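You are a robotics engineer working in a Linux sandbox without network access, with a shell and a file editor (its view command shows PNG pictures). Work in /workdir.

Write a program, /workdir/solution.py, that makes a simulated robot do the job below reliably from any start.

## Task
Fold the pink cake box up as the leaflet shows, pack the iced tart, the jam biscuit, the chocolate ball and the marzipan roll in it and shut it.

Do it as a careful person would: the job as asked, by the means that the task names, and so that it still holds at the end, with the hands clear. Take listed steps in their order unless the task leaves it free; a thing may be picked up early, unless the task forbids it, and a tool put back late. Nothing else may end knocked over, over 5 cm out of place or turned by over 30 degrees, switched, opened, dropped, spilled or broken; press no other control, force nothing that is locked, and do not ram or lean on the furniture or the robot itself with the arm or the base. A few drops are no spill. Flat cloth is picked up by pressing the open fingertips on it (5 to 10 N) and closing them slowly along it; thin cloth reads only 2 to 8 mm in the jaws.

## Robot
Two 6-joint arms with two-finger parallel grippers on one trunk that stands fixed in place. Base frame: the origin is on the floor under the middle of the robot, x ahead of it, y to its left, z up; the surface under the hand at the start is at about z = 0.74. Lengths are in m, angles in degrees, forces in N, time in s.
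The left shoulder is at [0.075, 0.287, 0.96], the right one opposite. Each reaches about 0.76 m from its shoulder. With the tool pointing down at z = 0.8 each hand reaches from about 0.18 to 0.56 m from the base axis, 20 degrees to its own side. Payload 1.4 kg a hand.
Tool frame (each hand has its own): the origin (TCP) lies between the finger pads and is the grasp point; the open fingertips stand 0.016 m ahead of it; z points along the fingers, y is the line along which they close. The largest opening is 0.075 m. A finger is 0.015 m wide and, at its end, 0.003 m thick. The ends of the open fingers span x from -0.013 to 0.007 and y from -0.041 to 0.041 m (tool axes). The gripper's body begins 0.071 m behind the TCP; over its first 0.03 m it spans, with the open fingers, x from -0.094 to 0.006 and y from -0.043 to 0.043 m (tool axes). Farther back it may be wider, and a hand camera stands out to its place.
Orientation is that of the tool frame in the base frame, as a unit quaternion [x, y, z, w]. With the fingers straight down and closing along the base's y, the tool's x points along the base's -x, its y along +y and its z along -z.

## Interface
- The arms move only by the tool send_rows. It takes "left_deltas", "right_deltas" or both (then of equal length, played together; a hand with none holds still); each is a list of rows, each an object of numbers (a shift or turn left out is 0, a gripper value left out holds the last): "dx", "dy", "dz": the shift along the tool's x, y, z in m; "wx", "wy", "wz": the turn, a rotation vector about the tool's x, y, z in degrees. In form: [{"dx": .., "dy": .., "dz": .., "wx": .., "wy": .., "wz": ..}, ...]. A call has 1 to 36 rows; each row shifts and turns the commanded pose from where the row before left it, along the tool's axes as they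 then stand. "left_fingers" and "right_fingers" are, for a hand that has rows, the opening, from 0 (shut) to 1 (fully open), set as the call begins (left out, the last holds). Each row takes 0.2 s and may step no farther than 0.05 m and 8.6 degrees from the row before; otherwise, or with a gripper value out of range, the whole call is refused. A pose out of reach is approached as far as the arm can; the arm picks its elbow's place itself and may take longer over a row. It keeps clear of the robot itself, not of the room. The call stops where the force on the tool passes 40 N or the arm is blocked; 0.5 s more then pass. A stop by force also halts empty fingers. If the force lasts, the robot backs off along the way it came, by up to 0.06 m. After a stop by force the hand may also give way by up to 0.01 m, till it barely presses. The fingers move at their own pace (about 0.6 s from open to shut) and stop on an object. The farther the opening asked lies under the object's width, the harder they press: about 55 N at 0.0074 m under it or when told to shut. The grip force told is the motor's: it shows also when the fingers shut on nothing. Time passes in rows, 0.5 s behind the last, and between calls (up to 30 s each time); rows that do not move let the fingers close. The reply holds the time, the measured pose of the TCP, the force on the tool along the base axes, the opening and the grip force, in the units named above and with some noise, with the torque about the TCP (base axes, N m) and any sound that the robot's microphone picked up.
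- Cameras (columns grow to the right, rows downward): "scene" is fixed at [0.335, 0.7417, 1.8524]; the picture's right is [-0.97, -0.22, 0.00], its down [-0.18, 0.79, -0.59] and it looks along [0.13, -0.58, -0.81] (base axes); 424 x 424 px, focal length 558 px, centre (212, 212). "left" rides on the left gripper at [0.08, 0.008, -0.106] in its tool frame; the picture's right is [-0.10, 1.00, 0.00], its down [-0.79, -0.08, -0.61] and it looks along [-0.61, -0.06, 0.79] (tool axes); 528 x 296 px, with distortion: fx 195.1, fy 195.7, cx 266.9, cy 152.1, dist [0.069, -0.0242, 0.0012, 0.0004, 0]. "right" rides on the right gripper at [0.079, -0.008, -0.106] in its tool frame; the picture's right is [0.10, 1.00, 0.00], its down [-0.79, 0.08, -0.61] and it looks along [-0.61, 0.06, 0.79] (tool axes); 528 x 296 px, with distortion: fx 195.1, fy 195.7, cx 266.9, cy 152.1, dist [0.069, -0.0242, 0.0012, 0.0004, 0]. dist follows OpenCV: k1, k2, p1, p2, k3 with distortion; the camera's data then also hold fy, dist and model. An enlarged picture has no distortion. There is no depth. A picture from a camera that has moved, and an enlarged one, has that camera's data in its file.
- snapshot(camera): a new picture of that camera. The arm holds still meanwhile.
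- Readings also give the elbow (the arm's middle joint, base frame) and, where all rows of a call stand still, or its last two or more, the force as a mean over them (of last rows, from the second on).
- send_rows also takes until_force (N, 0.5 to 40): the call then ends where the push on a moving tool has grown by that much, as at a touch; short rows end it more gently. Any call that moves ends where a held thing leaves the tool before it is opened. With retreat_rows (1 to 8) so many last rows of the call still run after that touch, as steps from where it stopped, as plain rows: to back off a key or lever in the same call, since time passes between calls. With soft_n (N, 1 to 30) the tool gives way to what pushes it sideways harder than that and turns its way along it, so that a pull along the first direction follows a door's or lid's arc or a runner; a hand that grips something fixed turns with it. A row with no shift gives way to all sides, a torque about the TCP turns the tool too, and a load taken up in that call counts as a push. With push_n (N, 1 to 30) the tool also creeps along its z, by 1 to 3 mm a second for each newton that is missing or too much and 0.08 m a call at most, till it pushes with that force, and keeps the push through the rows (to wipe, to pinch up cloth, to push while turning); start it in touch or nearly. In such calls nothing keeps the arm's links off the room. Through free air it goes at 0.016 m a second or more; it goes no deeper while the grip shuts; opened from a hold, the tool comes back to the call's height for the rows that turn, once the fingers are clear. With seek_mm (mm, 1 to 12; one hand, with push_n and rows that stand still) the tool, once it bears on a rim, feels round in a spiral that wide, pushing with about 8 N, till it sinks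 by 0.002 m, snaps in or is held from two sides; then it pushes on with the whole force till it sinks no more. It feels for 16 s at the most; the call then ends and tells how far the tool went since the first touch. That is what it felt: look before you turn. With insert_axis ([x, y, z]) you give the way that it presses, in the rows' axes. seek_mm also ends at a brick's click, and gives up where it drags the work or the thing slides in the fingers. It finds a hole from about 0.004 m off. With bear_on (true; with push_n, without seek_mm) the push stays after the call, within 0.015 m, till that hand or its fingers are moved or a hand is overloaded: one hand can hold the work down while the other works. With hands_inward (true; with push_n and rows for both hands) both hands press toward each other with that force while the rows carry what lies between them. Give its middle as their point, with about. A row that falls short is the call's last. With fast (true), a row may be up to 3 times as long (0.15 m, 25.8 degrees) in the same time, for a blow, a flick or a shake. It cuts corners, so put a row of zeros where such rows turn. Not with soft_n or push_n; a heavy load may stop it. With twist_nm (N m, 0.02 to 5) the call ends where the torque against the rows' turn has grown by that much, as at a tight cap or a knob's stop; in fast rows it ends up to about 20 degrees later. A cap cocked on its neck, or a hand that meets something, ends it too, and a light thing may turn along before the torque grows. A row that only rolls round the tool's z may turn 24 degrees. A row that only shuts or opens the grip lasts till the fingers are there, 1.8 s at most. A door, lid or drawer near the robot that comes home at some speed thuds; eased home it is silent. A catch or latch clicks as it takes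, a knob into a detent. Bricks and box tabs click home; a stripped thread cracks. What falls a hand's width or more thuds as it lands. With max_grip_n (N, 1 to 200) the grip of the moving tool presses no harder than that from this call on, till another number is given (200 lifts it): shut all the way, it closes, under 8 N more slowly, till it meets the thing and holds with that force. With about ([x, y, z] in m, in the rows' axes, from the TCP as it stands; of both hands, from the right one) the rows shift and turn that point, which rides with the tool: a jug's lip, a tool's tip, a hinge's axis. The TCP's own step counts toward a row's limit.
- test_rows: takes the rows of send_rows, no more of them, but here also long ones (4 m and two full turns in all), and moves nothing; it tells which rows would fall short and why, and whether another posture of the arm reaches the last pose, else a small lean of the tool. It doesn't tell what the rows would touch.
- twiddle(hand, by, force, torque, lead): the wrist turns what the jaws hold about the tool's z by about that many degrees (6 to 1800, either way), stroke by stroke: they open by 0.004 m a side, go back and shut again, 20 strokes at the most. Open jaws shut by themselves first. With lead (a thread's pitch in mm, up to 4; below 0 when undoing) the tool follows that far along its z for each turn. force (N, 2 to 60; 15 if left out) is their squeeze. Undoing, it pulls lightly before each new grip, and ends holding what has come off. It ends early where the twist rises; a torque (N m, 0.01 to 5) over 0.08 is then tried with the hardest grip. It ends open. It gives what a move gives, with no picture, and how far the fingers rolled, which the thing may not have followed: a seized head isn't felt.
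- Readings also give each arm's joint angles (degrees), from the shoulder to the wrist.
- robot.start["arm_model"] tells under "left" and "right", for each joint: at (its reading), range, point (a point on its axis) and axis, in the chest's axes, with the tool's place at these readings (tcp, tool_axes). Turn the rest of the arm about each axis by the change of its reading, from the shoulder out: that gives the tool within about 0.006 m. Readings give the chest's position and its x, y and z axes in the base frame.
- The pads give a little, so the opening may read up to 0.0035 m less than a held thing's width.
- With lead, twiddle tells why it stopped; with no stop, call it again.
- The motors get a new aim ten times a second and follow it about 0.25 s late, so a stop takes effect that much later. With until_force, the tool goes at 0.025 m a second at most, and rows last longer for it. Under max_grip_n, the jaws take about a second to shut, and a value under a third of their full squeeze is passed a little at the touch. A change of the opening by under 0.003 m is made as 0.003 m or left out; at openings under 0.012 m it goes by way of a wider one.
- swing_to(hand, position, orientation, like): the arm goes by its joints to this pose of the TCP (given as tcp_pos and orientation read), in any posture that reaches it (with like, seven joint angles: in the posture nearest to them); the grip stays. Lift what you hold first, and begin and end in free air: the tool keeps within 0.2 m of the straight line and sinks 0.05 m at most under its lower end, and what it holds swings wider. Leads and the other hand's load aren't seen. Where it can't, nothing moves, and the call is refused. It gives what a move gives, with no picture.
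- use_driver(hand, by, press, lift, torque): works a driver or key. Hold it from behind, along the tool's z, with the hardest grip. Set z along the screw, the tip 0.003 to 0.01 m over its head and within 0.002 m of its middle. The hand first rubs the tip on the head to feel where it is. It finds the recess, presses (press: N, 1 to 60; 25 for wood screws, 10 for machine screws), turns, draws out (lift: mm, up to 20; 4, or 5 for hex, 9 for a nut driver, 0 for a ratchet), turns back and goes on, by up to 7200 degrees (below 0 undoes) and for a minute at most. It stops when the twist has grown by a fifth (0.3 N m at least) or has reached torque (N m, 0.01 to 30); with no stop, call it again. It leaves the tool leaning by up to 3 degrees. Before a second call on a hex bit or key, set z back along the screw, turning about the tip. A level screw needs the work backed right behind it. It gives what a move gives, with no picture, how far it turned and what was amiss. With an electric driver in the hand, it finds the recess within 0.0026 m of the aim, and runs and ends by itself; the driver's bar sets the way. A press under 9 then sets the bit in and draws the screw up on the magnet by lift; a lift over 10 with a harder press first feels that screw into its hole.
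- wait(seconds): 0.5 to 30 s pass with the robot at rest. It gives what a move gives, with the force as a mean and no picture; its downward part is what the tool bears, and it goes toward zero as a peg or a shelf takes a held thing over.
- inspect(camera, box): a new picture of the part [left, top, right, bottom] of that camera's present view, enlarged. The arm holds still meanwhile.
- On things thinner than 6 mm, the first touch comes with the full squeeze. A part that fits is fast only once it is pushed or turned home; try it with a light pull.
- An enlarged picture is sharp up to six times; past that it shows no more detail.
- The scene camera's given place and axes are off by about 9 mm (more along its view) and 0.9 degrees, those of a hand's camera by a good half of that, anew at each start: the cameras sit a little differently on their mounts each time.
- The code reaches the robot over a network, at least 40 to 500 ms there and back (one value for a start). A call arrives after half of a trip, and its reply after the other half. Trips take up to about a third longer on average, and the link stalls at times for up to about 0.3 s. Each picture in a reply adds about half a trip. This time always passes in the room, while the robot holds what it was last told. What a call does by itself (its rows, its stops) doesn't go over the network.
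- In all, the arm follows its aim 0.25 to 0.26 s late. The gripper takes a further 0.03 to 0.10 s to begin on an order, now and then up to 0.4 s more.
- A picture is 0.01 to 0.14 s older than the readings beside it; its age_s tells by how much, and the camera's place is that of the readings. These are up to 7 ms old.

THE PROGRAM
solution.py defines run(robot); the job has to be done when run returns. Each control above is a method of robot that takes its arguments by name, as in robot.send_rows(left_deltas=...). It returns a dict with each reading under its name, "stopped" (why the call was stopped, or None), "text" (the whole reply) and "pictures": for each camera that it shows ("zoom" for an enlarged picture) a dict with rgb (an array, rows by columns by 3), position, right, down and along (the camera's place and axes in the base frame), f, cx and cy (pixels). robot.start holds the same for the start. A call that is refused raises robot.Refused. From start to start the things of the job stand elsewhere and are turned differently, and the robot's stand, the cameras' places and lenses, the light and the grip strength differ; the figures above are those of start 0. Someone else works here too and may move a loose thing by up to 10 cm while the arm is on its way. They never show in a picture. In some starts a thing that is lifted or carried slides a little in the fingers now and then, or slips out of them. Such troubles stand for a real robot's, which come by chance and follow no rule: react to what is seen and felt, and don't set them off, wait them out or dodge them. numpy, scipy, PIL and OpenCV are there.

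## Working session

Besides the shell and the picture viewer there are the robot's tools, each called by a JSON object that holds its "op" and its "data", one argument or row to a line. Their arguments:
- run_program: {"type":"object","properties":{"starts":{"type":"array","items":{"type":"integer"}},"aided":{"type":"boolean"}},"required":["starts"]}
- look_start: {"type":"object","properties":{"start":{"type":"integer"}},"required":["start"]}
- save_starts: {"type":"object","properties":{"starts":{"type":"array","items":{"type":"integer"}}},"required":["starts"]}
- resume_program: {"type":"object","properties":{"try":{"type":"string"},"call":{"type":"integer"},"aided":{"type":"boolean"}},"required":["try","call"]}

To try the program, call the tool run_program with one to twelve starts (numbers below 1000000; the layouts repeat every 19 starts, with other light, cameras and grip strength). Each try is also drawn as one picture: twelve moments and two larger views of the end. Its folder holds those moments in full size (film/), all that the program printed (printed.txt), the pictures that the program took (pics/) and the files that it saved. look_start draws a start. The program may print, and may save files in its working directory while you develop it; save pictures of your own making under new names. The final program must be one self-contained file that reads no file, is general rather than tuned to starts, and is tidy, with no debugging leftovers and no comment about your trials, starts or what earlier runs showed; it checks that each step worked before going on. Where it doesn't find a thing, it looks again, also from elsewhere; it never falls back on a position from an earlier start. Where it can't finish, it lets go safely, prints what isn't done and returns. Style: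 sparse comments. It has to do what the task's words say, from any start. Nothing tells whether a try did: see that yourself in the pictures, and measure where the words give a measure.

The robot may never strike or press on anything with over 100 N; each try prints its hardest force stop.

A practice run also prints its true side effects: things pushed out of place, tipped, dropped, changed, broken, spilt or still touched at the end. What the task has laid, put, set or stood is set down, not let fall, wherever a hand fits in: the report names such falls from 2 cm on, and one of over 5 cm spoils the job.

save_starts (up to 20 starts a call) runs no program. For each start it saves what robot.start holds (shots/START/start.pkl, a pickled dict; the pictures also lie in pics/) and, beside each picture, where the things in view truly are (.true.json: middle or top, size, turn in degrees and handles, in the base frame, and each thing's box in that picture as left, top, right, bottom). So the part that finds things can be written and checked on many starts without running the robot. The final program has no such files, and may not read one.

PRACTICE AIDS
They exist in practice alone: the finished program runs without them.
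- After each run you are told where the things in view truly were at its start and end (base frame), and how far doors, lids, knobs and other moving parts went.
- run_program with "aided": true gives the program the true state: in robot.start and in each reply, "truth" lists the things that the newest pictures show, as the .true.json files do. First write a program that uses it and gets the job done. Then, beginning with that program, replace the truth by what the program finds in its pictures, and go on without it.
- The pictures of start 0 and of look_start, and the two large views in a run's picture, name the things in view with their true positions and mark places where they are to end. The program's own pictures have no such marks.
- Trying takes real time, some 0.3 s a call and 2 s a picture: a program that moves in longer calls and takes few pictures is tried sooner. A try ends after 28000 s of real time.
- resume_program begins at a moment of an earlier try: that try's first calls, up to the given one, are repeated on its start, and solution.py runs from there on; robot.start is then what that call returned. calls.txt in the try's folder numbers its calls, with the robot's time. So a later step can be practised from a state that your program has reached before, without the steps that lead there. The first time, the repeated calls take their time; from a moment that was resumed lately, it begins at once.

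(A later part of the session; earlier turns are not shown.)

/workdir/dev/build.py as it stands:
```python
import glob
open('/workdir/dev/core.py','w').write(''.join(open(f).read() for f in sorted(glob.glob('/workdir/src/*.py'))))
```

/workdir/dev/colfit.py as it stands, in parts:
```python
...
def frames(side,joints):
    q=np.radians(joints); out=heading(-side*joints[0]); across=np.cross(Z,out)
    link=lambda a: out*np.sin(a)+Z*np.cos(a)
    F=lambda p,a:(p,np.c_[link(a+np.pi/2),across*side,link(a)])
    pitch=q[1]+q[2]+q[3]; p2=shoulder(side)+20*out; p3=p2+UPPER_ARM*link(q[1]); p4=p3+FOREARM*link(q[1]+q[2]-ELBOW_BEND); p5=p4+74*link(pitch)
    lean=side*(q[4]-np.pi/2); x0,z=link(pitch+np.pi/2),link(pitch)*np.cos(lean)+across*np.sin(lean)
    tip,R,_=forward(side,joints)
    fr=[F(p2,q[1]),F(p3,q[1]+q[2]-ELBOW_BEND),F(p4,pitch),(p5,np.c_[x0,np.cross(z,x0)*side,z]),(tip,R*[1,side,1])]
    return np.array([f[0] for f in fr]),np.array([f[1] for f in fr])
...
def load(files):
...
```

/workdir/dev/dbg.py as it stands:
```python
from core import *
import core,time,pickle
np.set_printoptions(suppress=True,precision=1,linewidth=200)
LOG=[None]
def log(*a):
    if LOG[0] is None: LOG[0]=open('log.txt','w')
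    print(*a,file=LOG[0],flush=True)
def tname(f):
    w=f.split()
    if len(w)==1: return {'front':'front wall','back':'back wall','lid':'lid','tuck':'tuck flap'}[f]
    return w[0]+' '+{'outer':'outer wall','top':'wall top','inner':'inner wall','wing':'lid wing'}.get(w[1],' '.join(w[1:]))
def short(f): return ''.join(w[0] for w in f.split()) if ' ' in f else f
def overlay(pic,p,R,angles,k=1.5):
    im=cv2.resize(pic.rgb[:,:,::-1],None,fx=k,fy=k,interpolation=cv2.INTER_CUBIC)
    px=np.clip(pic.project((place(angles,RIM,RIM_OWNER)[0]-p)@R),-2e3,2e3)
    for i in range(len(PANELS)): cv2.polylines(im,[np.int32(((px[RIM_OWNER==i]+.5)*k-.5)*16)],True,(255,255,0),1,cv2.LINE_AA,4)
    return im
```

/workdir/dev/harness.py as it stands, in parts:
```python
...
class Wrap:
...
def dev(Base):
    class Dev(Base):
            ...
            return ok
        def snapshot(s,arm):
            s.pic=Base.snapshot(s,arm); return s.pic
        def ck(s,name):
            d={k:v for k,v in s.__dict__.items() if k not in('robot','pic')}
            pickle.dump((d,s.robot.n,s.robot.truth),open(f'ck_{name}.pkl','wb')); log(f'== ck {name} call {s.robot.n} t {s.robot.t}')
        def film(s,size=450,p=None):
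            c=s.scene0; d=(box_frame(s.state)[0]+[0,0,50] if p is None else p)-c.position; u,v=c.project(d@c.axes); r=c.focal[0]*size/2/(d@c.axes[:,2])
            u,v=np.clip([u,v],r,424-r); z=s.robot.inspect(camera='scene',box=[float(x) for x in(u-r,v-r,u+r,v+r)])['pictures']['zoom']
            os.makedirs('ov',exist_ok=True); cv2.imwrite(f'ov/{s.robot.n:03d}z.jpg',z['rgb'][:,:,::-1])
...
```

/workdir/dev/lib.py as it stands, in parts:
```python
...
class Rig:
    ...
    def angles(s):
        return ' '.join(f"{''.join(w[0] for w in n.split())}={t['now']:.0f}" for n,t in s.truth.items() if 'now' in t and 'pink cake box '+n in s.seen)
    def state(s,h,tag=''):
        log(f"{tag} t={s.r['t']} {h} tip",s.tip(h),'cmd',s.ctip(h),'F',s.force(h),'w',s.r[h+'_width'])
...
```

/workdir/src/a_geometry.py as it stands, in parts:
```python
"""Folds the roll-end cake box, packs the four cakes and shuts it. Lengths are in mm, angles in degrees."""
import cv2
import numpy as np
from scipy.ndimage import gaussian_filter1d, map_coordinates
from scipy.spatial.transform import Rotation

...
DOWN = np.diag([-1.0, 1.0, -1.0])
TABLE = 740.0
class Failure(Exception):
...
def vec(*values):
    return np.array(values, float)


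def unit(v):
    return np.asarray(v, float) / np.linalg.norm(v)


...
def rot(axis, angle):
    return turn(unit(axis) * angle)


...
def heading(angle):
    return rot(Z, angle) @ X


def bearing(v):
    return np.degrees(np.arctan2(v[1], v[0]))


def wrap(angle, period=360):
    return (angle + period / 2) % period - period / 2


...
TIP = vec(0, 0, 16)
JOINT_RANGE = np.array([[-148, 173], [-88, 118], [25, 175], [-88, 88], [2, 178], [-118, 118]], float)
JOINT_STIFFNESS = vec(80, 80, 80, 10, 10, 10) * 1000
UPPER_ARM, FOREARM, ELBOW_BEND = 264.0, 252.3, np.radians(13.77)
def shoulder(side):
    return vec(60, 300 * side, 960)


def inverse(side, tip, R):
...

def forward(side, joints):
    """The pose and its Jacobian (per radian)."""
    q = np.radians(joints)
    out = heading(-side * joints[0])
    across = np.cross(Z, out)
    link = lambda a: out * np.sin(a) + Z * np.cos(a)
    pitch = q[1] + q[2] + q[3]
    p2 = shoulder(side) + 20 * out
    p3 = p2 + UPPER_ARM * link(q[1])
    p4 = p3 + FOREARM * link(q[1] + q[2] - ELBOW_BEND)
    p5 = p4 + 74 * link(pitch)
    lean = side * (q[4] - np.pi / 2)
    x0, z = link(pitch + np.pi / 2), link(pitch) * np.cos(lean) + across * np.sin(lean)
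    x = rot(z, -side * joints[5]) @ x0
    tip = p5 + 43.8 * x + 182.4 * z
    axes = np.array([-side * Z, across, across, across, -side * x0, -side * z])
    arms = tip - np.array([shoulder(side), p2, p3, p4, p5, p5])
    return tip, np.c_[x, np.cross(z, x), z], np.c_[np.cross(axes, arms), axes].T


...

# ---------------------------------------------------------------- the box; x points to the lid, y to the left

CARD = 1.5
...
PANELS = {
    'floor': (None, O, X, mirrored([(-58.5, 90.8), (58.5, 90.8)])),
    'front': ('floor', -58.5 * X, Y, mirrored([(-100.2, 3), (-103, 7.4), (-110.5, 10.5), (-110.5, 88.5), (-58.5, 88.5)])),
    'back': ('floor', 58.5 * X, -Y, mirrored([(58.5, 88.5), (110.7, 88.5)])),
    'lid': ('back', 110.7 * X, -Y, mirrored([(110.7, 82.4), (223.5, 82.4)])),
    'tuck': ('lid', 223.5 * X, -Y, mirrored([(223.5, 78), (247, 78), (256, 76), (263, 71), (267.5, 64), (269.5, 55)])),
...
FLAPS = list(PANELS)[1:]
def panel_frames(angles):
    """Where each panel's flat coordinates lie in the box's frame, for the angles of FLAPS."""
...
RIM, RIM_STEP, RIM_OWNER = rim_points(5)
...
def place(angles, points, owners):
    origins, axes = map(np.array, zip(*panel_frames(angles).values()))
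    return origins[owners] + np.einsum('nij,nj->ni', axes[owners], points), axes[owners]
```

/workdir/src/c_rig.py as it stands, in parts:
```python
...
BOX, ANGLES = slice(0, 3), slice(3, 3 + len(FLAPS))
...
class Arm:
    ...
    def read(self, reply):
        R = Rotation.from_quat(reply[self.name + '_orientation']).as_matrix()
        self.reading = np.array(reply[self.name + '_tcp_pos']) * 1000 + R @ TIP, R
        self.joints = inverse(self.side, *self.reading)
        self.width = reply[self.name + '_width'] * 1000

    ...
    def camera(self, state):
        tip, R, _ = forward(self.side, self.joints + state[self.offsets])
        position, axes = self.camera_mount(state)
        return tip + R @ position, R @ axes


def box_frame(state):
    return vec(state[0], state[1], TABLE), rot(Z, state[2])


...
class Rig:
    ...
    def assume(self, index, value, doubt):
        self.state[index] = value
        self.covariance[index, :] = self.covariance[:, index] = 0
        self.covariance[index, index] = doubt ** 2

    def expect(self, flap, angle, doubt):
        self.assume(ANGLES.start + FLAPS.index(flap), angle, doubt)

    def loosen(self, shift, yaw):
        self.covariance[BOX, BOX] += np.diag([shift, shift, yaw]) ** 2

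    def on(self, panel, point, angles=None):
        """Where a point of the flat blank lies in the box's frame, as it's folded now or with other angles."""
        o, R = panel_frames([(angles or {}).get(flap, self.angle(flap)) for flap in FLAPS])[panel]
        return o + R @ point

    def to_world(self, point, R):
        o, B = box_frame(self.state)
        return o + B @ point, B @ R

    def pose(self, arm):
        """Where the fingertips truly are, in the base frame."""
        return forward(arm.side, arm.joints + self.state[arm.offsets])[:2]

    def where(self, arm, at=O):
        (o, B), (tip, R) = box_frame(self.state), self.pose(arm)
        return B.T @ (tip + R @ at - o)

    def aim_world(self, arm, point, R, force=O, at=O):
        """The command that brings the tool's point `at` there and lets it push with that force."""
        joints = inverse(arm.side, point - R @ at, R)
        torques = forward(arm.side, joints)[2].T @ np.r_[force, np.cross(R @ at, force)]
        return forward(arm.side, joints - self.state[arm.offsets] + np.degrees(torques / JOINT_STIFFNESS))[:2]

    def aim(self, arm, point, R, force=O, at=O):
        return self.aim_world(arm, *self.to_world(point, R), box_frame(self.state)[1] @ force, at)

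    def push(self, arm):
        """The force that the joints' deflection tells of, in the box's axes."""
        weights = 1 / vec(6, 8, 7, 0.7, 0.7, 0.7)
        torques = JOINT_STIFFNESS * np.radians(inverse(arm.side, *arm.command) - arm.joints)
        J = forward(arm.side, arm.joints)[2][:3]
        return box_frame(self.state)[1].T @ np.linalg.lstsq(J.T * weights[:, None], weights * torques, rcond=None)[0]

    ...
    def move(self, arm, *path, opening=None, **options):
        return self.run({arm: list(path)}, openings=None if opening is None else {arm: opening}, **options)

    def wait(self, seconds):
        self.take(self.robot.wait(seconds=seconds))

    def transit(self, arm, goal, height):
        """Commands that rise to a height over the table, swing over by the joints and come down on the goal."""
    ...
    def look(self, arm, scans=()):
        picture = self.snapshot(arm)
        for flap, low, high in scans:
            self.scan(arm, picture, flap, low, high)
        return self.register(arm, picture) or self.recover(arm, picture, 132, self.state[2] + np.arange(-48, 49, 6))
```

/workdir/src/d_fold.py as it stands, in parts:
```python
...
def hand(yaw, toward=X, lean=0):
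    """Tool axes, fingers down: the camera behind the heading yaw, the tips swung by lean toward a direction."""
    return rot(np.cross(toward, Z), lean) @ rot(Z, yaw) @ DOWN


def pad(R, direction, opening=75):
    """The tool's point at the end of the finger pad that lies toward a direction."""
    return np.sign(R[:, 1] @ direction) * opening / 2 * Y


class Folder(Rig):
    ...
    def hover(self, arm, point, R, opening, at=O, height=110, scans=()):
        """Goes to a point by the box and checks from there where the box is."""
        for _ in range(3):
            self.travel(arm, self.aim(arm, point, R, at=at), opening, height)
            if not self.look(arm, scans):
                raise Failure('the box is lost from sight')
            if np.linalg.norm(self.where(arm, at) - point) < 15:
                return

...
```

```bash
cd /workdir; python3 - <<'E'
s=open('src/a_geometry.py').read()
old=s[s.index('def forward(side'):s.index('# ---------------------------------------------------------------- the box')]
new='''def links(side, joints):
    """The pose, the points and axes of the joints, and the axis that the wrist leans about."""
    q = np.radians(joints)
    out = heading(-side * joints[0])
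    across = vec(-out[1], out[0], 0)
    link = lambda a: out * np.sin(a) + Z * np.cos(a)
    pitch = q[1] + q[2] + q[3]
    p2 = shoulder(side) + 20 * out
    p3 = p2 + UPPER_ARM * link(q[1])
    p4 = p3 + FOREARM * link(q[1] + q[2] - ELBOW_BEND)
    p5 = p4 + 74 * link(pitch)
    lean = side * (q[4] - np.pi / 2)
    x0, z = link(pitch + np.pi / 2), link(pitch) * np.cos(lean) + across * np.sin(lean)
    x = rot(z, -side * joints[5]) @ x0
    points = np.array([shoulder(side), p2, p3, p4, p5, p5])
    axes = np.array([-side * Z, across, across, across, -side * x0, -side * z])
    return p5 + 43.8 * x + 182.4 * z, np.c_[x, np.cross(z, x), z], points, axes


def forward(side, joints):
    return links(side, joints)[:2]


def jacobian(side, joints):
    tip, _, points, axes = links(side, joints)
    return np.c_[np.cross(axes, tip - points), axes].T


def joint_margin(joints):
    return min(np.min(joints - JOINT_RANGE[:, 0]), np.min(JOINT_RANGE[:, 1] - joints))


HAND_BALLS = np.array([[-50, 0, -155], [-80, 54, -84], [-80, -54, -84], [85, 0, -134], [15, 0, -120],
                       [-12, 55, -55], [-12, -55, -55], [0, 30, -10], [0, -30, -10]], float)
BALL_RADII = vec(50, 20, 20, 36, 22, 28, 24, 22, 14, 14, 14, 8, 12, 12, 8, 8)


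def arm_balls(side, joints):
    """The centres of balls that cover the arm from the elbow on."""
    tip, R, (_, _, elbow, wrist, hub, _), axes = links(side, joints)
    motor = 75 * side * axes[4]
    return np.r_[np.linspace(elbow, wrist, 4), [(wrist + hub) / 2 + motor, hub + motor, hub], tip + HAND_BALLS @ R.T]


def hand_distance(points, opening):
    """How far points, given in the tool's axes from the fingertips, are from the fingers, gripper and camera."""
    x, y, height = points[:, 0], np.abs(points[:, 1]), -points[:, 2]
    fingers = np.max([x - 7, 0.6 * (-x - 7 - 1.4 * height), opening / 2 - y, y - opening / 2 - 2.5 - 0.3 * height,
                      -height, height - 63], 0)
    body = np.max([x - 7, -x - 94, y - 40 - 0.27 * opening, 63 - height], 0)
    return np.min([fingers, body, np.linalg.norm(points - [80, 0, -130], axis=1) - 30], 0)


'''
s=s.replace(old,new).replace('"""The pose, the points and axes of the joints, and the axis that the wrist leans about."""','"""The pose, and a point on each joint\'s axis and that axis."""')
s=s.replace("[25, 175]","[32, 175]")
open('src/a_geometry.py','w').write(s)
s=open('src/c_rig.py').read()
s=s.replace("tip, R, _ = forward(","tip, R = forward(").replace("forward(arm.side, arm.joints + self.state[arm.offsets])[:2]","forward(arm.side, arm.joints + self.state[arm.offsets])")
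s=s.replace("forward(arm.side, joints)[2].T","jacobian(arm.side, joints).T").replace("JOINT_STIFFNESS))[:2]","JOINT_STIFFNESS))").replace("forward(arm.side, arm.joints)[2][:3]","jacobian(arm.side, arm.joints)[:3]")
open('src/c_rig.py','w').write(s)
E
python3 dev/build.py; cat > dev/colchk.py <<'E'
from colfit import *
bd,fr,body,bfree=load(['dev/col1.pkl'])
c=lambda a,b:(np.linalg.norm(arm_balls(1,a)[:,None]-arm_balls(-1,b),axis=2)-BALL_RADII[:,None]-BALL_RADII).min()
print(np.percentile([c(*x) for x in bd],[1,5,25,50,75,95,99,100]),np.percentile([c(*x) for x in fr],[0,1,5,10,25,50]))
print(np.percentile([(arm_balls(*x)[3:,0]).min() for x in body],[25,50,75,90,95,99,100]))
E
sed -i 's/tip,R,_=forward/tip,R=forward/' dev/colfit.py; python3 dev/colchk.py
```

```text
[-14.4  -8.   -0.1   5.2  10.6  19.8  26.3 119.2] [-62.1 -39.  -11.4  -2.2  10.2  32.8]
[117.4 157.1 174.9 179.8 181.2 185.5 189.7]
```

```bash
cd /workdir; git init -q 2>/dev/null; cat > .gitignore <<'E'
runs
shots
tmp
pics
__pycache__
E
cat > src/d_hands.py <<'E'
# ---------------------------------------------------------------- choosing how to stand, and simple moves

def hand(yaw, toward=X, lean=0):
    """Tool axes, fingers down: the camera behind the heading yaw, the tips swung by lean toward a direction."""
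    return rot(np.cross(toward, Z), lean) @ rot(Z, yaw) @ DOWN


def pad(R, direction, opening=75):
    """The tool's point at the end of the finger pad that lies toward a direction."""
    return np.sign(R[:, 1] @ direction) * opening / 2 * Y


def lower_corner(R):
    return np.clip(-60 * R[2, 0], -5, 5) * X


class Stance:
    """One way to hold a hand while its point `at` visits points of the box's frame."""

    def __init__(self, arm, R, points, opening=0, at=O, cost=0, **details):
        self.arm, self.R, self.points, self.opening, self.at, self.cost = arm, R, points, opening, at, cost
        self.__dict__.update(details)


class Hands(Rig):
    AMPLE = 40

    def other(self, arm):
        return self.right if arm is self.left else self.left

    def standing_rim(self, shapes=({},), without=()):
        keep = ~np.isin(RIM_OWNER, [list(PANELS).index(name) for name in without])
        points = np.vstack([place(self.angles(shape), RIM[keep], RIM_OWNER[keep])[0] for shape in shapes])
        return points[points[:, 2] > 5]

    def rate(self, stance, rim):
        """Gives a stance its least room, in mm, to the joints' ends, the trunk and the card."""
        side, room, balls = stance.arm.side, self.AMPLE, []
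        for point in stance.points:
            tip = point - stance.R @ stance.at
            joints = inverse(side, *self.to_world(tip, stance.R))
            room = min(room, 4 * joint_margin(joints), 4 * (148 - joints[2]))
            if room <= 0:
                break
            balls.append(arm_balls(side, joints))
            room = min(room, np.min(balls[-1][3:, 0] - BALL_RADII[3:]) - 160,
                       4 * np.min(hand_distance((rim - tip) @ stance.R, stance.opening), initial=99))
        stance.room, stance.balls = room, np.array(balls)
        return room > 0

    def shortlist(self, stances, rim, count):
        return sorted((s for s in stances if self.rate(s, rim)), key=lambda s: s.cost - s.room)[:count]

    def choose(self, stances, rim):
        best = self.shortlist(stances, rim, 1)
        if not best:
            raise Failure('no hand reaches the box there')
        return best[0]

    def choose_pair(self, works, work_rim, holds, hold_rim):
        """The two stances, one for each hand, that leave the most room."""
        best, best_score = None, -np.inf
        works = self.shortlist(works, work_rim, 40)
        holds = self.shortlist([s for s in holds if any(s.arm is not w.arm for w in works)], hold_rim, 400)
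        for work in works:
            for hold in holds:
                room, cost = min(work.room, hold.room), work.cost + hold.cost
                if hold.arm is not work.arm and room - cost > best_score:
                    gaps = cdist(work.balls.reshape(-1, 3), hold.balls.reshape(-1, 3))
                    gaps -= np.add.outer(np.tile(BALL_RADII, len(work.balls)), np.tile(BALL_RADII, len(hold.balls)))
                    room = min(room, gaps.min() - 10)
                    if room > 0 and room - cost > best_score:
                        best, best_score = (work, hold), room - cost
                        self.note_pair = room, gaps.min()
        if best is None:
            raise Failure('the two hands have no room to work together')
        return best

    def outward(self, arm, point):
        o, B = box_frame(self.state)
        return B.T @ unit((o + B @ point - shoulder(arm.side)) * [1, 1, 0])

    def pins(self, spots, arms=None):
        """Stances that hold the card down with the shut fingers."""
        for arm, spot in product(arms or self.arms, spots):
            away = bearing(self.outward(arm, spot))
            for roll, (lean, skew) in product(range(-90, 91, 30), [(0, 0), *product((14, 28, 38), (-40, 0, 40))]):
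                R = hand(away + roll, heading(away + skew), lean)
                yield Stance(arm, R, [spot, spot + 70 * Z], at=lower_corner(R), cost=lean / 4 + abs(roll) / 30)

    def travel(self, arm, goal, opening, height=110):
        return self.move(arm, *self.transit(arm, goal, height), opening=opening, step=40, swing=8.2)

    def safe_height(self):
        return np.max(self.standing_rim()[:, 2], initial=40) + 30

    def go(self, stance, *points, force=O, at=None, **options):
        at = stance.at if at is None else at
        return self.move(stance.arm, *[self.aim(stance.arm, p, stance.R, force, at) for p in points], **options)

    def park(self, arm):
        self.travel(arm, (vec(300, 460 if arm is self.left else -300, 950), DOWN), None, self.safe_height())

    def hover(self, stance, point, scans=()):
        """Goes to a point by the box with open fingers and checks from there where the box is."""
        arm = stance.arm
        for _ in range(3):
            self.travel(arm, self.aim(arm, point, stance.R, at=stance.at), 75, self.safe_height())
            if not self.look(arm, scans):
                raise Failure('the box is lost from sight')
            if np.linalg.norm(self.where(arm, stance.at) - point) < 15:
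                return
        raise Failure(f'the {arm.name} hand does not get to the box')

    def press(self, stance, force=18):
        spot = stance.points[0] + CARD * Z
        self.hover(stance, spot + 70 * Z)
        self.go(stance, spot + 60 * Z, opening=0, pause=1)
        self.go(stance, spot + 10 * Z, step=20)
        self.move(stance.arm, *[self.aim(stance.arm, spot, stance.R, -f * Z, stance.at) for f in (0, force)], step=5)

    def rise(self, arm, height=70, opening=None):
        tip, R = self.pose(arm)
        top = vec(*tip[:2], max(tip[2], TABLE + height))
        self.move(arm, self.aim_world(arm, tip, R), self.aim_world(arm, top, R), opening=opening)
E
cat > src/e_fold.py <<'E'
# ---------------------------------------------------------------- folding

FLOOR_SPOTS = [vec(x, y, 0) for x in (-30, 35) for y in (-70, -20, 20, 70)]


def family(flap):
    return [flap] + [name for child, panel in PANELS.items() if panel[0] == flap for name in family(child)]


class Folder(Hands):
    def drag(self, goal, force=6):
        """Slides the flat blank's middle to a place (x, y)."""
        pin = self.choose(self.pins([O], [self.left]), self.standing_rim())
        self.press(pin, force)
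        spot, shift = self.where(pin.arm, pin.at) * [1, 1, 0] + CARD * Z, np.r_[goal - self.state[:2], 0]
        self.state[:2] = goal
        self.go(pin, spot, force=force * (0.5 * box_frame(self.state)[1].T @ unit(shift) - Z), step=12, pause=1)
        self.rise(pin.arm, opening=None)
        self.loosen(10, 5)
        self.hover(pin, spot + 70 * Z)

    def edge_stances(self, panel, edges, outward, shapes, arms):
        """Stances that keep an open finger's pad against an edge while its panel goes through some shapes."""
        for arm, edge, way, lean in product(arms, edges, (90, -90), (0, -8, 8, -16, 16, -24, 24, -32, 32)):
            R = rot(outward, lean) @ hand(bearing(outward) + way, -outward, 5)
            points = [edge + 10 * outward, edge + 50 * Z] + [self.on(panel, edge, shape) for shape in shapes]
            yield Stance(arm, R, points, 75, pad(R, outward) + lower_corner(R), abs(lean) / 2,
                         panel=panel, edge=edge, outward=outward)

    def pry(self, work, shape, top, press=4.5):
        """Pushes the pad against a flat flap's edge and takes the edge up by friction."""
        arm, outward = work.arm, work.outward
        on_arc = lambda angle: self.on(work.panel, work.edge, shape(angle)) - CARD / 2 * Z
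        start = on_arc(0) + 7 * outward
        self.hover(work, start + 45 * Z)
        self.go(work, start + 9 * Z, step=15)
        self.look(arm)
        self.move(arm, self.aim(arm, start, work.R, -3 * Z, work.at),
                  self.aim(arm, on_arc(0), work.R, -press * outward - 3 * Z, work.at), step=5)
        self.note('in', arm, work.at)
        self.go(work, *map(on_arc, np.arange(0, top + 1, 5)), force=-press * outward, step=6)
        self.note('up', arm, work.at)
        self.go(work, on_arc(top) + 8 * outward, start + 10 * outward + on_arc(top) * Z)
        for flap, angle in shape(top).items():
            self.expect(flap, max(0.58 * angle - 8, 0), 0.3 * angle)
        self.loosen(2, 1)

    def stand_up(self, work, shape, top, press=3, overlap=18):
        """Takes a flap that stands a little off the table by its edge, well up the finger's pad, and raises it."""
        arm, edge = work.arm, self.on(work.panel, work.edge)
        at = work.at - min(overlap, edge[2] - 4) * Z
        on_arc = lambda angle: self.on(work.panel, work.edge, shape(angle))
        first = min(range(top), key=lambda angle: abs(on_arc(angle)[2] - edge[2]))
        path = [self.aim(arm, edge + 15 * work.outward, work.R, at=at)]
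        for angle in np.linspace(first, top, 14):
            force = -press * np.clip((75 - angle) / 30, 0, 1) * work.outward
            path.append(self.aim(arm, on_arc(angle), work.R, force, at))
        self.move(arm, *path, step=12)
        for flap, angle in shape(top).items():
            self.expect(flap, angle, 10)

    def note(self, *a):
        pass

    def plan_front(self):
        shape = lambda angle: {'front': angle}
        edges = [vec(-110.5, y, 0) for y in (-65, -35, 35, 65)]
        works = self.edge_stances('front', edges, -X, [shape(90), shape(140)], self.arms)
        spots = [spot for spot in FLOOR_SPOTS if spot[0] > 0]
        return self.choose_pair(works, self.standing_rim(without=family('front')), self.pins(spots), self.standing_rim([shape(90), shape(140)]))

    def fold_front(self):
        shape = lambda angle: {'front': angle}
        work, pin = self.plan_front()
        arm = work.arm
        self.press(pin)
        self.pry(work, shape, 55)
        self.look(arm, [('front', 0, 60)])
        self.note('rest', arm, work.at)
        self.stand_up(work, shape, 85)
        self.note('raised', arm, work.at)
        spot = vec(-58.5 - 35, work.edge[1], -CARD / 2)
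        self.go(work, *[self.on('front', spot, shape(a)) for a in range(95, 146, 10)], step=10)
        self.wait(8)
        self.note('over', arm, work.at)
        self.go(work, *[self.on('front', spot, shape(a)) for a in range(130, 60, -20)])
        self.rise(arm, 100)
        self.expect('front', 86, 10)
        self.look(arm, [('front', 0, 120)])
        self.note('done', arm)
        self.rise(pin.arm)


E
rm src/d_fold.py
python3 - <<'E'
s=open('/workdir/src/a_geometry.py').read()
s=s.replace("import cv2\n","from itertools import product\n\nimport cv2\n").replace("from scipy.spatial.transform","from scipy.spatial.distance import cdist\nfrom scipy.spatial.transform")
open('/workdir/src/a_geometry.py','w').write(s)
s=open('/workdir/src/c_rig.py').read()
s=s.replace('''    def on(self, panel, point, angles=None):
        """Where a point of the flat blank lies in the box's frame, as it's folded now or with other angles."""
        o, R = panel_frames([(angles or {}).get(flap, self.angle(flap)) for flap in FLAPS])[panel]
''','''    def angles(self, shape):
        return [shape.get(flap, angle) for flap, angle in zip(FLAPS, self.state[ANGLES])]

    def on(self, panel, point, shape=None):
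        """Where a point of the flat blank lies in the box's frame, as it's folded now or with some other angles."""
        o, R = panel_frames(self.angles(shape or {}))[panel]
''')
open('/workdir/src/c_rig.py','w').write(s)
E
python3 dev/build.py; cat > dev/design.py <<'E'
from dbg import *
import json
class Fake:
    start=pickle.load(open('/workdir/shots/0/start.pkl','rb'))
def rig(x=375,y=235,yaw=30,**k):
    g=Job(Fake()) if 'Job' in globals() else Folder(Fake()); g.state[:3]=x,y,yaw
    for f in FLAPS:
        if short(f) in k: g.expect(f,k[short(f)],1)
    return g
def boxes():
    for s in range(19):
        for c in ('scene','left'):
            t=[t for t in json.load(open(f'/workdir/shots/{s}/pics/000_{c}.true.json'))['things'] if t['name']=='pink cake box']
            if t: yield s,t[0]['centre'][0]*1000,t[0]['centre'][1]*1000,wrap(t[0]['yaw']+90); break
E
cat >> dev/dbg.py <<'E'
def show(s):
    z=s.R[:,2]; return f"{s.arm.name[0]} p{np.rint(s.points[0]).astype(int).tolist()} yaw{bearing(-s.R[:,0]):.0f} lean{np.degrees(np.arccos(-z[2])):.0f}@{bearing(z):.0f} room{s.room:.0f}"
E
cat > dev/d1.py <<'E'
from design import *
for s,x,y,yaw in boxes():
    g=rig(max(x,365),y,yaw); t=time.time()
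    try: w,p=g.plan_front(); print(s,round(x),round(y),yaw,show(w),'|',show(p),np.rint(g.note_pair),f'{time.time()-t:.1f}s')
    except Failure as e: print(s,x,y,yaw,e)
E
python3 dev/d1.py
```

```text
0 407 150 6.0 l p[-120, 65, 0] yaw-90 lean9@-58 room40 | r p[35, -70, 0] yaw-45 lean38@79 room38 [37. 47.] 0.4s
1 386 184 34.0 l p[-120, 65, 0] yaw-90 lean5@0 room40 | r p[35, -70, 0] yaw-19 lean38@55 room4 [ 4. 20.] 0.2s
2 370 208 -24.0 l p[-120, 65, 0] yaw90 lean9@-58 room40 | r p[35, -70, 0] yaw-11 lean14@118 room40 [39. 49.] 0.4s
3 323 160 32.0 r p[-120, -65, 0] yaw-90 lean17@72 room40 | l p[35, 70, 0] yaw-14 lean0@0 room40 [40. 51.] 0.4s
4 306 146 35.0 r p[-120, -65, 0] yaw-90 lean17@72 room40 | l p[35, 70, 0] yaw-20 lean0@0 room40 [39. 49.] 0.4s
5 488.0 182.0 28.0 the two hands have no room to work together
6 306 212 19.0 r p[-120, -65, 0] yaw90 lean32@81 room40 | l p[35, 70, 0] yaw10 lean14@-61 room40 [40. 51.] 0.3s
7 316 155 -21.0 l p[-120, 65, 0] yaw90 lean17@-72 room40 | r p[35, -70, 0] yaw12 lean14@111 room40 [40. 51.] 0.4s
8 335 270 6.0 r p[-120, -65, 0] yaw90 lean32@81 room40 | l p[35, 70, 0] yaw32 lean14@-39 room40 [40. 59.] 0.3s
9 344 248 10.0 r p[-120, -65, 0] yaw90 lean32@81 room40 | l p[35, 70, 0] yaw25 lean14@-46 room40 [40. 55.] 0.3s
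10 304 107 -3.0 r p[-120, -65, 0] yaw90 lean32@81 room40 | l p[35, 70, 0] yaw14 lean14@-57 room40 [40. 51.] 0.5s
11 336 183 -32.0 l p[-120, 65, 0] yaw90 lean5@0 room40 | r p[35, -70, 0] yaw2 lean38@126 room40 [40. 52.] 0.4s
12 324 172 -30.0 l p[-120, 65, 0] yaw90 lean9@-58 room40 | r p[35, -70, 0] yaw-6 lean14@123 room40 [38. 48.] 0.4s
13 364 221 -51.0 l p[-120, 65, 0] yaw90 lean9@-58 room40 | r p[35, -70, 0] yaw26 lean38@150 room40 [40. 50.] 0.2s
14 372 250 0.0 r p[-120, -65, 0] yaw90 lean32@81 room40 | l p[35, 70, 0] yaw34 lean14@-37 room40 [40. 59.] 0.3s
15 350 167 -20.0 l p[-120, 65, 0] yaw90 lean17@-72 room40 | r p[35, -70, 0] yaw11 lean14@111 room40 [40. 51.] 0.4s
16 458 169 2.0 l p[-120, 65, 0] yaw90 lean5@0 room40 | r p[35, -70, 0] yaw-43 lean38@81 room40 [40. 50.] 0.2s
17 336 229 -4.0 r p[-120, -65, 0] yaw90 lean24@78 room40 | l p[35, 70, 0] yaw36 lean28@-37 room40 [40. 53.] 0.3s
18 466 186 -5.0 l p[-120, 65, 0] yaw90 lean5@0 room40 | r p[35, -70, 0] yaw-35 lean38@89 room40 [40. 60.] 0.2s
```

```bash
cd /workdir; cat > solution.py <<'E'
import sys; sys.path.insert(0,'/workdir/dev')
from harness import *
@guard
def run(robot):
    g=dev(Folder)(robot); L,R=g.left,g.right
    t=g.robot.truth['pink cake box']
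    for i,v in enumerate((t['centre'][0]*1000,t['centre'][1]*1000,t['yaw']+90)): g.assume(i,v,(8,8,2)[i])
    g.park(R)
    if g.state[0]<355: g.drag(vec(365,g.state[1])); g.note('slid',L)
    g.park(L)
    g.ck('placed')
    g.fold_front(); g.film(); g.ck('front')
E
python3 - <<'E'
s=open('/workdir/dev/harness.py').read()
s=s.replace("        def snapshot(s,arm):","""        def choose_pair(s,*a):
            w,p=Base.choose_pair(s,*a); log('  pair',show(w),'|',show(p),np.rint(s.note_pair)); return w,p
        def snapshot(s,arm):""")
open('/workdir/dev/harness.py','w').write(s)
E
cat > lg.sh <<'E'
#!/bin/bash
# last N run logs
for d in $(ls /workdir/runs | tail -${1:-1}); do echo "=== $d"; cat /workdir/runs/$d/log.txt | cut -c1-${2:-260}; done
E
chmod +x lg.sh
```

```text
(no output)
```

{"op": "run_program", "data": {
  "starts": [0,9],
  "aided": true
}}

```text
start 0: the program ran to its end; ended at 54 s after 27 calls; force stops 0; side effects: none; picture: runs/021_start0/film.png
truly, at the start (base frame, m): pink cake box middle [0.407, 0.15, 0.741], turned -84.0 degrees; iced tart middle [0.486, -0.153, 0.756], turned -41.0 degrees; pink cake box inside top [0.411, 0.15, 0.742], turned -84.0 degrees; jam biscuit middle [0.558, -0.216, 0.756], turned -41.0 degrees; chocolate ball middle [0.407, -0.244, 0.759], turned -41.0 degrees; marzipan roll middle [0.48, -0.307, 0.756], turned -35.0 degrees; cake sheet middle [0.483, -0.23, 0.744], turned -41.0 degrees; pink cake box front wall middle [0.323, 0.141, 0.741], turned to 0.0 degrees (shut 90.0, open 0.0); pink cake box right front ear middle [0.337, 0.028, 0.741], turned to -0.0 degrees (shut 90.0, open 0.0); pink cake box left front ear middle [0.312, 0.254, 0.741], turned to -0.0 degrees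 (shut 90.0, open 0.0); pink cake box right inner wall middle [0.426, -0.022, 0.741], turned to 0.0 degrees (shut 90.0, open 0.0); pink cake box right outer wall middle [0.42, 0.034, 0.741], turned to -0.0 degrees (shut 90.0, open 0.0); pink cake box right wall top middle [0.423, 0.005, 0.741], turned to 0.0 degrees (shut 90.0, open 0.0); pink cake box left outer wall middle [0.394, 0.266, 0.741], turned to -0.0 degrees (shut 90.0, open 0.0); pink cake box left wall top middle [0.391, 0.294, 0.741], turned to 0.0 degrees (shut 90.0, open 0.0); pink cake box back wall middle [0.491, 0.159, 0.741], turned to -0.0 degrees (shut 90.0, open 0.0)
truly, at the end (base frame, m): pink cake box middle [0.415, 0.154, 0.741], turned -89.0 degrees; iced tart middle [0.486, -0.153, 0.756], turned -41.0 degrees; pink cake box inside top [0.419, 0.154, 0.742], turned -89.0 degrees; chocolate ball middle [0.407, -0.244, 0.759], turned -41.0 degrees; pink cake box right outer wall middle [0.417, 0.037, 0.741], turned to 0.0 degrees (shut 90.0, open 0.0); pink cake box right back ear middle [0.5, 0.041, 0.741], turned to 0.0 degrees (shut 90.0, open 0.0); pink cake box right wall top middle [0.418, 0.008, 0.741], turned to -0.0 degrees (shut 90.0, open 0.0); pink cake box right inner wall middle [0.419, -0.019, 0.741], turned to -0.0 degrees (shut 90.0, open 0.0); pink cake box back wall middle [0.5, 0.155, 0.741], turned to 0.0 degrees (shut 90.0, open 0.0); pink cake box left front ear middle [0.33, 0.266, 0.741], turned to -0.0 degrees (shut 90.0, open 0.0); pink cake box front wall middle [0.331, 0.152, 0.741], turned to 0.3 degrees (shut 90.0, open 0.0); pink cake box left outer wall middle [0.413, 0.271, 0.741], turned to 0.2 degrees (shut 90.0, open 0.0); pink cake box right front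 ear middle [0.334, 0.038, 0.741], turned to 0.0 degrees (shut 90.0, open 0.0); pink cake box left wall top middle [0.412, 0.299, 0.741], turned to -0.0 degrees (shut 90.0, open 0.0); pink cake box right lid wing middle [0.587, 0.055, 0.741], turned to 0.0 degrees (shut 90.0, open 0.0); pink cake box left inner wall middle [0.411, 0.327, 0.741], turned to -0.0 degrees (shut 90.0, open 0.0)
truly, parts that move: pink cake box front wall turns from 90 (shut) to 0 (open) degrees: 0 at the start, 0 to 0.3 on the way, 0.3 at the end; pink cake box right front ear turns from 90 (shut) to 0 (open) degrees: -0 at the start, -0 to -0 on the way, 0 at the end; pink cake box left front ear turns from 90 (shut) to 0 (open) degrees: -0 at the start, -0 to -0 on the way, -0 at the end; pink cake box right inner wall turns from 90 (shut) to 0 (open) degrees: 0 at the start, 0 to 0 on the way, -0 at the end; pink cake box right outer wall turns from 90 (shut) to 0 (open) degrees: -0 at the start, -0 to -0 on the way, 0 at the end; pink cake box right wall top turns from 90 (shut) to 0 (open) degrees: 0 at the start, 0 to 0 on the way, -0 at the end; pink cake box left outer wall turns from 90 (shut) to 0 (open) degrees: -0 at the start, -0 to 0.3 on the way, 0.2 at the end; pink cake box left wall top turns from 90 (shut) to 0 (open) degrees: 0 at the start, 0 to 0 on the way, -0 at the end

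start 9: the program ran to its end; ended at 71 s after 36 calls; force stops 0; side effects: none; picture: runs/021_start9/film.png
truly, at the start (base frame, m): pink cake box middle [0.344, 0.248, 0.741], turned -80.0 degrees; iced tart middle [0.216, -0.127, 0.756], turned 2.0 degrees; pink cake box inside top [0.348, 0.248, 0.742], turned -80.0 degrees; jam biscuit middle [0.312, -0.123, 0.756], turned 2.0 degrees; chocolate ball middle [0.221, -0.247, 0.759], turned 2.0 degrees; marzipan roll middle [0.317, -0.243, 0.756], turned 8.0 degrees; cake sheet middle [0.266, -0.185, 0.744], turned 2.0 degrees; pink cake box right front ear middle [0.281, 0.121, 0.741], turned to -0.0 degrees (shut 90.0, open 0.0); pink cake box right outer wall middle [0.363, 0.132, 0.741], turned to -0.0 degrees (shut 90.0, open 0.0); pink cake box right wall top middle [0.368, 0.104, 0.741], turned to 0.0 degrees (shut 90.0, open 0.0); pink cake box right inner wall middle [0.373, 0.077, 0.741], turned to 0.0 degrees (shut 90.0, open 0.0); pink cake box front wall middle [0.261, 0.234, 0.741], turned to 0.0 degrees (shut 90.0, open 0.0); pink cake box right back ear middle [0.445, 0.149, 0.741], turned to 0.0 degrees (shut 90.0, open 0.0); pink cake box back wall middle [0.427, 0.262, 0.741], turned to -0.0 degrees (shut 90.0, open 0.0); pink cake box left front ear middle [0.243, 0.346, 0.741], turned to -0.0 degrees (shut 90.0, open 0.0); pink cake box left outer wall middle [0.324, 0.363, 0.741], turned to -0.0 degrees (shut 90.0, open 0.0)
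truly, at the end (base frame, m): pink cake box middle [0.366, 0.244, 0.741], turned -75.0 degrees; iced tart middle [0.216, -0.127, 0.756], turned 2.0 degrees; pink cake box inside top [0.37, 0.245, 0.742], turned -75.0 degrees; jam biscuit middle [0.312, -0.123, 0.756], turned 2.0 degrees; marzipan roll middle [0.317, -0.243, 0.756], turned 8.0 degrees; pink cake box left outer wall middle [0.337, 0.357, 0.741], turned to 0.0 degrees (shut 90.0, open 0.0); pink cake box left back ear middle [0.418, 0.375, 0.741], turned to 0.1 degrees (shut 90.0, open 0.0); pink cake box left wall top middle [0.33, 0.385, 0.741], turned to -0.0 degrees (shut 90.0, open 0.0); pink cake box right front ear middle [0.315, 0.113, 0.741], turned to 0.0 degrees (shut 90.0, open 0.0); pink cake box back wall middle [0.448, 0.265, 0.741], turned to 0.0 degrees (shut 90.0, open 0.0); pink cake box right outer wall middle [0.396, 0.131, 0.741], turned to 0.2 degrees (shut 90.0, open 0.0); pink cake box left inner wall middle [0.323, 0.412, 0.741], turned to -0.0 degrees (shut 90.0, open 0.0); pink cake box front wall middle [0.285, 0.223, 0.741], turned to -0.0 degrees (shut 90.0, open 0.0); pink cake box right wall top middle [0.403, 0.103, 0.741], turned to -0.0 degrees (shut 90.0, open 0.0); pink cake box left front ear middle [0.258, 0.334, 0.741], turned to 0.0 degrees (shut 90.0, open 0.0); pink cake box right inner wall middle [0.41, 0.076, 0.741], turned to -0.0 degrees (shut 90.0, open 0.0)
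truly, parts that move: pink cake box right front ear turns from 90 (shut) to 0 (open) degrees: -0 at the start, -0 to -0 on the way, 0 at the end; pink cake box right outer wall turns from 90 (shut) to 0 (open) degrees: -0 at the start, -0 to 0.2 on the way, 0.2 at the end; pink cake box right wall top turns from 90 (shut) to 0 (open) degrees: 0 at the start, 0 to 0 on the way, -0 at the end; pink cake box right inner wall turns from 90 (shut) to 0 (open) degrees: 0 at the start, 0 to 0 on the way, -0 at the end; pink cake box front wall turns from 90 (shut) to 0 (open) degrees: 0 at the start, 0 to 0.1 on the way, -0 at the end; pink cake box right back ear turns from 90 (shut) to 0 (open) degrees: 0 at the start, 0 to 0 on the way, 0 at the end; pink cake box back wall turns from 90 (shut) to 0 (open) degrees: -0 at the start, -0 to -0 on the way, 0 at the end; pink cake box left front ear turns from 90 (shut) to 0 (open) degrees: -0 at the start, -0 to -0 on the way, 0 at the end
```

```bash
cd /workdir; ./lg.sh 2
```

```text
=== 021_start0
== ck placed call 2 t 4.1
  pair l p[-120, 65, 0] yaw-90 lean9@-58 room40 | r p[35, -70, 0] yaw-45 lean38@79 room38 [37. 47.]
13 27s in l [-96.5  61.9   1.2] f [ 3.3 -0.2 -2.4] w75 |  | [414 153   2]  [405 149   7]
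15 30s up l [-52.7  55.4  48.2] f [-0.  -0.   0.3] w75 |  | [415 153   1]  [405 149   7]
17 32s rest l [-130.7   57.4   41.9] f [ 0.  -0.1 -0.1] w75 | front=0(35) | [415 153   1]  [405 150   5]
19 37s raised l [-61.7  63.4  35.5] f [-0.1 -0.  -0.1] w75 | front=0(85) | [415 153   1]  [405 150   5]
22 48s over l [-31.8  66.2  21.8] f [-0.2 -0.1  0.2] w75 | front=0(85) | [415 153   1]  [405 150   5]
25 51s done l [-36.6  61.1  96.3] f [-0.7 -0.1  2.5] w75 | front=0(51) | [415 153   1]  [403 152   5]
== ck front call 27 t 54.1
=== 021_start9
10 15s slid l [ 5.3  1.  71.2] f [ 0.  -0.2  0.1] w74 |  | [359 246  10]  [360 248   9]
== ck placed call 11 t 18.4
  pair r p[-120, -65, 0] yaw90 lean32@81 room40 | l p[35, 70, 0] yaw25 lean14@-45 room40 [40. 56.]
  look#18 r ok=True shift 11.7 q 164 [0.0, 0.01]
22 40s in r [-109.8  -70.2    2.1] f [ 5.3  2.2 -5.2] w75 |  | [359 246  10]  [357 241   9]
24 44s up r [-53.2 -62.8  48.3] f [-0.6 -0.7  1.4] w75 |  | [367 244  15]  [357 241   9]
26 46s rest r [-127.2  -67.5   35.7] f [-0.1 -0.   0.7] w75 | front=-0(33) | [367 244  15]  [356 243  11]
28 52s raised r [-61.2 -54.1  38.5] f [-0.1 -0.1 -0. ] w75 | front=-0(85) | [367 244  15]  [356 243  11]
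31 64s over r [-29.8 -62.7  23.4] f [-0.1  0.1 -0.2] w75 | front=-0(85) | [367 244  15]  [356 243  11]
34 68s done r [-34.8 -64.4  94.4] f [-0.2 -0.6  1.2] w75 | front=-0(59) | [367 244  15]  [356 242  11]
== ck front call 36 t 70.3
```

```bash
cd /workdir; ls runs | tr '\n' ' '; grep -l -i "pin" runs/*/solution.py | tr '\n' ' '; echo; cat runs/016_start0/solution.py 2>/dev/null | head -70
```

```text
002_start0 003_start0 004_start0 005_start0 006_start0 007_start0 008_start0 009_start0 010_start0 011_start0 012_start0 013_start0 014_start0 015_start0 016_start0 017_start0 017_start17 017_start7 018_start0 019_start0 020_start0 021_start0 021_start9 runs/005_start0/solution.py runs/006_start0/solution.py runs/007_start0/solution.py runs/009_start0/solution.py runs/010_start0/solution.py runs/011_start0/solution.py runs/012_start0/solution.py runs/013_start0/solution.py runs/014_start0/solution.py runs/015_start0/solution.py runs/016_start0/solution.py runs/017_start0/solution.py runs/017_start17/solution.py runs/017_start7/solution.py runs/018_start0/solution.py runs/021_start0/solution.py runs/021_start9/solution.py 
import sys,time; sys.path.insert(0,'/workdir/dev')
from lib import *
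def run(robot):
    g=Rig(robot); g.scene=robot.start['pictures']['scene']; L,Rt='left','right'
    o,B=boxframe(g.truth['pink cake box'])
    g.move(L,[0.42,0.28,0.88]); calib(g,L)
    g.frame={h:(o,B) for h in (L,Rt)}
    locate(g,L)
    pin(g,Rt,[-75,-125,0])
    h=L; C=[-78,88.5,0.75]; d=Y; fl=False
    R,at=edge_lift(g,h,C,d,54,flipy=fl,F=4,steps=(45,))
    name='left front ear'
    g.go({h:[WP(g,h,arc(C,d,45,54)+[0,25,0],R,at=at),WP(g,h,arc(C,d,45,54)+[0,25,40],R,at=at)]},step=0.01); brief(g,h,'rest',at,cam=h)
    for a1,hold in ((90,0),(90,30),(90,30),(90,60),(90,120),(120,0),(120,60)):
        a=g.truth[name]['now']; a0=max(a,55)
        if a<12: return
        g.go({h:[WP(g,h,arc(C,d,a0,80),along(d,a0,fl)),WP(g,h,arc(C,d,a,60),along(d,a0,fl)),WP(g,h,arc(C,d,a,25),along(d,a0,fl))]},fingers={h:0.4},step=0.015)
        g.go({h:[WP(g,h,arc(C,d,a0,25),along(d,a0,fl))]},fingers={h:0},n=4)
        g.go({h:[WP(g,h,arc(C,d,x,25),along(d,x,fl),(0,0,-2)) for x in np.linspace(a0,a1,6)]})
        t=time.time()
        for k in range(hold//30): g.note(robot.wait(seconds=30))
        g.snap(h); top=g.truth[name]['now']; t=time.time()-t
        g.go({h:[WP(g,h,arc(C,d,a1-20,25),along(d,a1-20,fl))]})
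        g.go({h:[WP(g,h,arc(C,d,a1-20,25),along(d,a1-20,fl))]},fingers={h:0.7},n=2)
        g.go({h:[WP(g,h,arc(C,d,a1-20,80),along(d,a1-20,fl))]})
        g.snap(h); log(f'to {a1} ({top}) hold {hold} real {t:.0f} rest',g.truth[name]['now'])
    R=facing(d,fl)
    for hold in (0,30):
        a=g.truth[name]['now']
        g.go({h:[WP(g,h,arc(C,d,a,38)+[0,25,50],R),WP(g,h,arc(C,d,a,38)+[0,25,0],R)]},fingers={h:0})
        g.go({h:[WP(g,h,arc(C,d,x,38)+4*arc([0,0,0],d,x-90,1),R) for x in np.arange(a,181,10)]+[WP(g,h,arc(C,d,180,38)+[0,0,3],R,(0,0,-4))]},step=0.01)
        if hold: g.note(robot.wait(seconds=30))
        brief(g,h,'flat',cam=h)
        g.go({h:[WP(g,h,arc(C,d,x,38)+4*arc([0,0,0],d,x-90,1),R) for x in np.arange(170,60,-10)]+[WP(g,h,arc(C,d,60,38)+[0,10,60],R)]},step=0.02); brief(g,h,f'hold {hold} rest',cam=h)
    g.note(robot.wait(seconds=30)); brief(g,h,'   30s',cam=h)
    for a1 in (60,30,0):
        a=g.truth[name]['now']
        g.go({h:[WP(g,h,arc(C,d,a,38)+[0,-25,50],R),WP(g,h,arc(C,d,a,38)+[0,-25,0],R)]},fingers={h:0})
        g.go({h:[WP(g,h,arc(C,d,x,38)+4*arc([0,0,0],d,x+90,1),R) for x in np.linspace(a,a1,8)]},step=0.01); brief(g,h,'back',cam=h)
        g.go({h:[WP(g,h,arc(C,d,x,38)+4*arc([0,0,0],d,x+90,1),R) for x in np.linspace(a1,110,6)]+[WP(g,h,arc(C,d,110,38)+[0,-10,60],R)]},step=0.02); brief(g,h,f' rest',cam=h)
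```

```bash
cd /workdir; awk '/^def (edge_lift|pin|facing)/{p=1} /^def /{if($0!~/edge_lift|pin|facing/)p=0} p' dev/lib.py; grep -h -E "up|in |lift|down" runs/016_start0/log.txt runs/015_start0/log.txt| head -14 | cut -c1-200
```

```text
def facing(d,flipy=False):
    y=unit(d)*(-1 if flipy else 1); return np.c_[np.cross(y,-Z),y,-Z]
def pinch_lift(g,h,C,d,L,angles,flipy=False,inside=6,gap=3,grip=4,N=14):
    d=unit(d); C=np.array(C,float); ax=np.cross(d,Z); w=L+inside+gap; s=-1 if flipy else 1
    R=rot(ax,-1.5)@facing(d,flipy); at=np.array([0,-s*w/2,0]); P=C-inside*d+[0,0,1.5]
    g.go({h:[WP(g,h,P+[0,0,40],R,at=at)]},fingers={h:w/75},max_grip_n=200); locate(g,h)
    g.go({h:[WP(g,h,P+[0,0,8],R,at=at)]},step=0.015); locate(g,h); e=settle(g,h,P+[0,0,8],R,at); locate(g,h)
    M=P-R@at+e*[1,1,0]
    g.go({h:[WP(g,h,M,R),WP(g,h,M,R,(0,0,-N))]},step=0.005)
    g.go({h:[WP(g,h,M,R,(0,0,-N))]},fingers={h:(L-4)/75},max_grip_n=grip,n=6); log('  w',g.r[h+'_width'],g.r[h+'_gripper_force'])
    at=np.array([0,-s*g.r[h+'_width']*500,0]); P=bpt(g,h,at)
    g.go({h:[WP(g,h,P,rot(ax,a)@R,(0,0,-N),at) for a in np.arange(5,angles+1,5)]},step=0.02,turn=8); a=angles; brief(g,h,f'rot{a} w={g.r[h+"_width"]}',at,cam=h)
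    g.zoom(h,[150,80,380,210])
    g.go({h:[WP(g,h,P+[0,0,3],rot(ax,a)@R,at=at)]},n=2); brief(g,h,'unload',at,cam=h)
    g.go({h:[WP(g,h,P+[0,0,8],rot(ax,a)@R,at=at)]},fingers={h:1},n=3); brief(g,h,'open',at,cam=h)
    g.go({h:[WP(g,h,P+[0,0,70],R,at=at)]},step=0.015); brief(g,h,'off',at,cam=h)
def pin(g,h,P,tilt=25,N=12,f=0.0,yaw=None):
    o,B=g.frame[h]; R=B.T@tool(radial(h,W(g,h,P)) if yaw is None else yaw,tilt); P=np.array(P,float)
    g.go({h:[WP(g,h,P+[0,0,70],R)]},fingers={h:f}); locate(g,h)
    g.go({h:[WP(g,h,P+[0,0,10],R)]}); g.go({h:[WP(g,h,P+[0,0,2],R),WP(g,h,P+[0,0,2],R,(0,0,-N))]},step=0.005); brief(g,h,'pin',cam=h)
def edge_lift(g,h,C,d,L,flipy=False,tilt=8,F=6,N=2.5,top=45,w=75,steps=(3,6,10,15,20,30,45)):
    d=unit(d); C=np.array(C,float); ax=np.cross(d,Z); s=-1 if flipy else 1
    R=rot(ax,-tilt)@facing(d,flipy); at=np.array([0,s*w/2,0]); E=C*[1,1,0]+L*d
    g.go({h:[WP(g,h,E+7*d+[0,0,50],R,at=at)]},fingers={h:w/75}); locate(g,h)
    g.go({h:[WP(g,h,E+7*d+[0,0,8],R,at=at)]},step=0.015); locate(g,h)
    g.go({h:[WP(g,h,E+7*d,R,(0,0,-N),at)]},step=0.005); brief(g,h,'down',at,cam=h)
    g.go({h:[WP(g,h,E,R,-F*d-N*Z,at)]},step=0.008); brief(g,h,'in',at,cam=h)
    for a in steps:
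        e=arc([0,0,0],d,a,1)
        g.go({h:[WP(g,h,C*[1,1,0]+L*e,R,-F*d,at)]},step=0.004); brief(g,h,f'up {a}',at,cam=h)
    return R,at
pin r [ -79.9 -128.9   -0.7] f [  0.3   0.3 -12.1] |  | [0.407, 0.15, 0.741] -84.0 0
down l [-76.6 151.3   1.3] f [-0.2 -0.7 -3.9] |  | [0.407, 0.15, 0.741] -84.0 0
in l [-77.2 140.2   1.7] f [-0.1 -4.3 -3.9] |  | [0.407, 0.15, 0.741] -84.0 0
up 45 l [-76.7 126.6  38.8] f [-0.2 -4.4  0.2] | lfe=43 | [0.407, 0.15, 0.741] -84.0 0
pin r [-75.2 -74.2  -1.5] f [  0.2   0.2 -11.7] |  | [0.407, 0.15, 0.741] -84.0 0
down l [-76.3 150.9   0.6] f [-0.2 -0.8 -3. ] |  | [0.407, 0.15, 0.741] -84.0 0
in l [-76.6 140.4   0.7] f [-0.2 -5.  -3. ] |  | [0.407, 0.15, 0.741] -84.0 0
up 3 l [-76.5 140.5   1. ] f [-0.2 -4.2  1.7] |  | [0.407, 0.15, 0.741] -84.0 0
up 6 l [-76.3 140.3   4. ] f [-0.2 -4.2  1.5] | lfe=3 | [0.407, 0.15, 0.741] -84.0 0
up 10 l [-76.5 139.9   8.2] f [-0.3 -4.2  1.3] | lfe=7 | [0.407, 0.15, 0.741] -84.0 0
up 15 l [-76.2 139.3  12.1] f [-0.2 -4.4  1.8] | lfe=12 | [0.407, 0.15, 0.741] -84.0 0
up 20 l [-76.2 138.3  17. ] f [-0.2 -4.4  1.2] | lfe=17 | [0.407, 0.15, 0.741] -84.0 0
up 30 l [-76.1 134.3  26.7] f [-0.2 -4.6  0.2] | lfe=28 | [0.407, 0.149, 0.741] -84.0 0
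up 45 l [-75.5 125.2  39.5] f [-0.1 -4.9 -1.5] | lfe=44 | [0.407, 0.149, 0.741] -84.0 0
```

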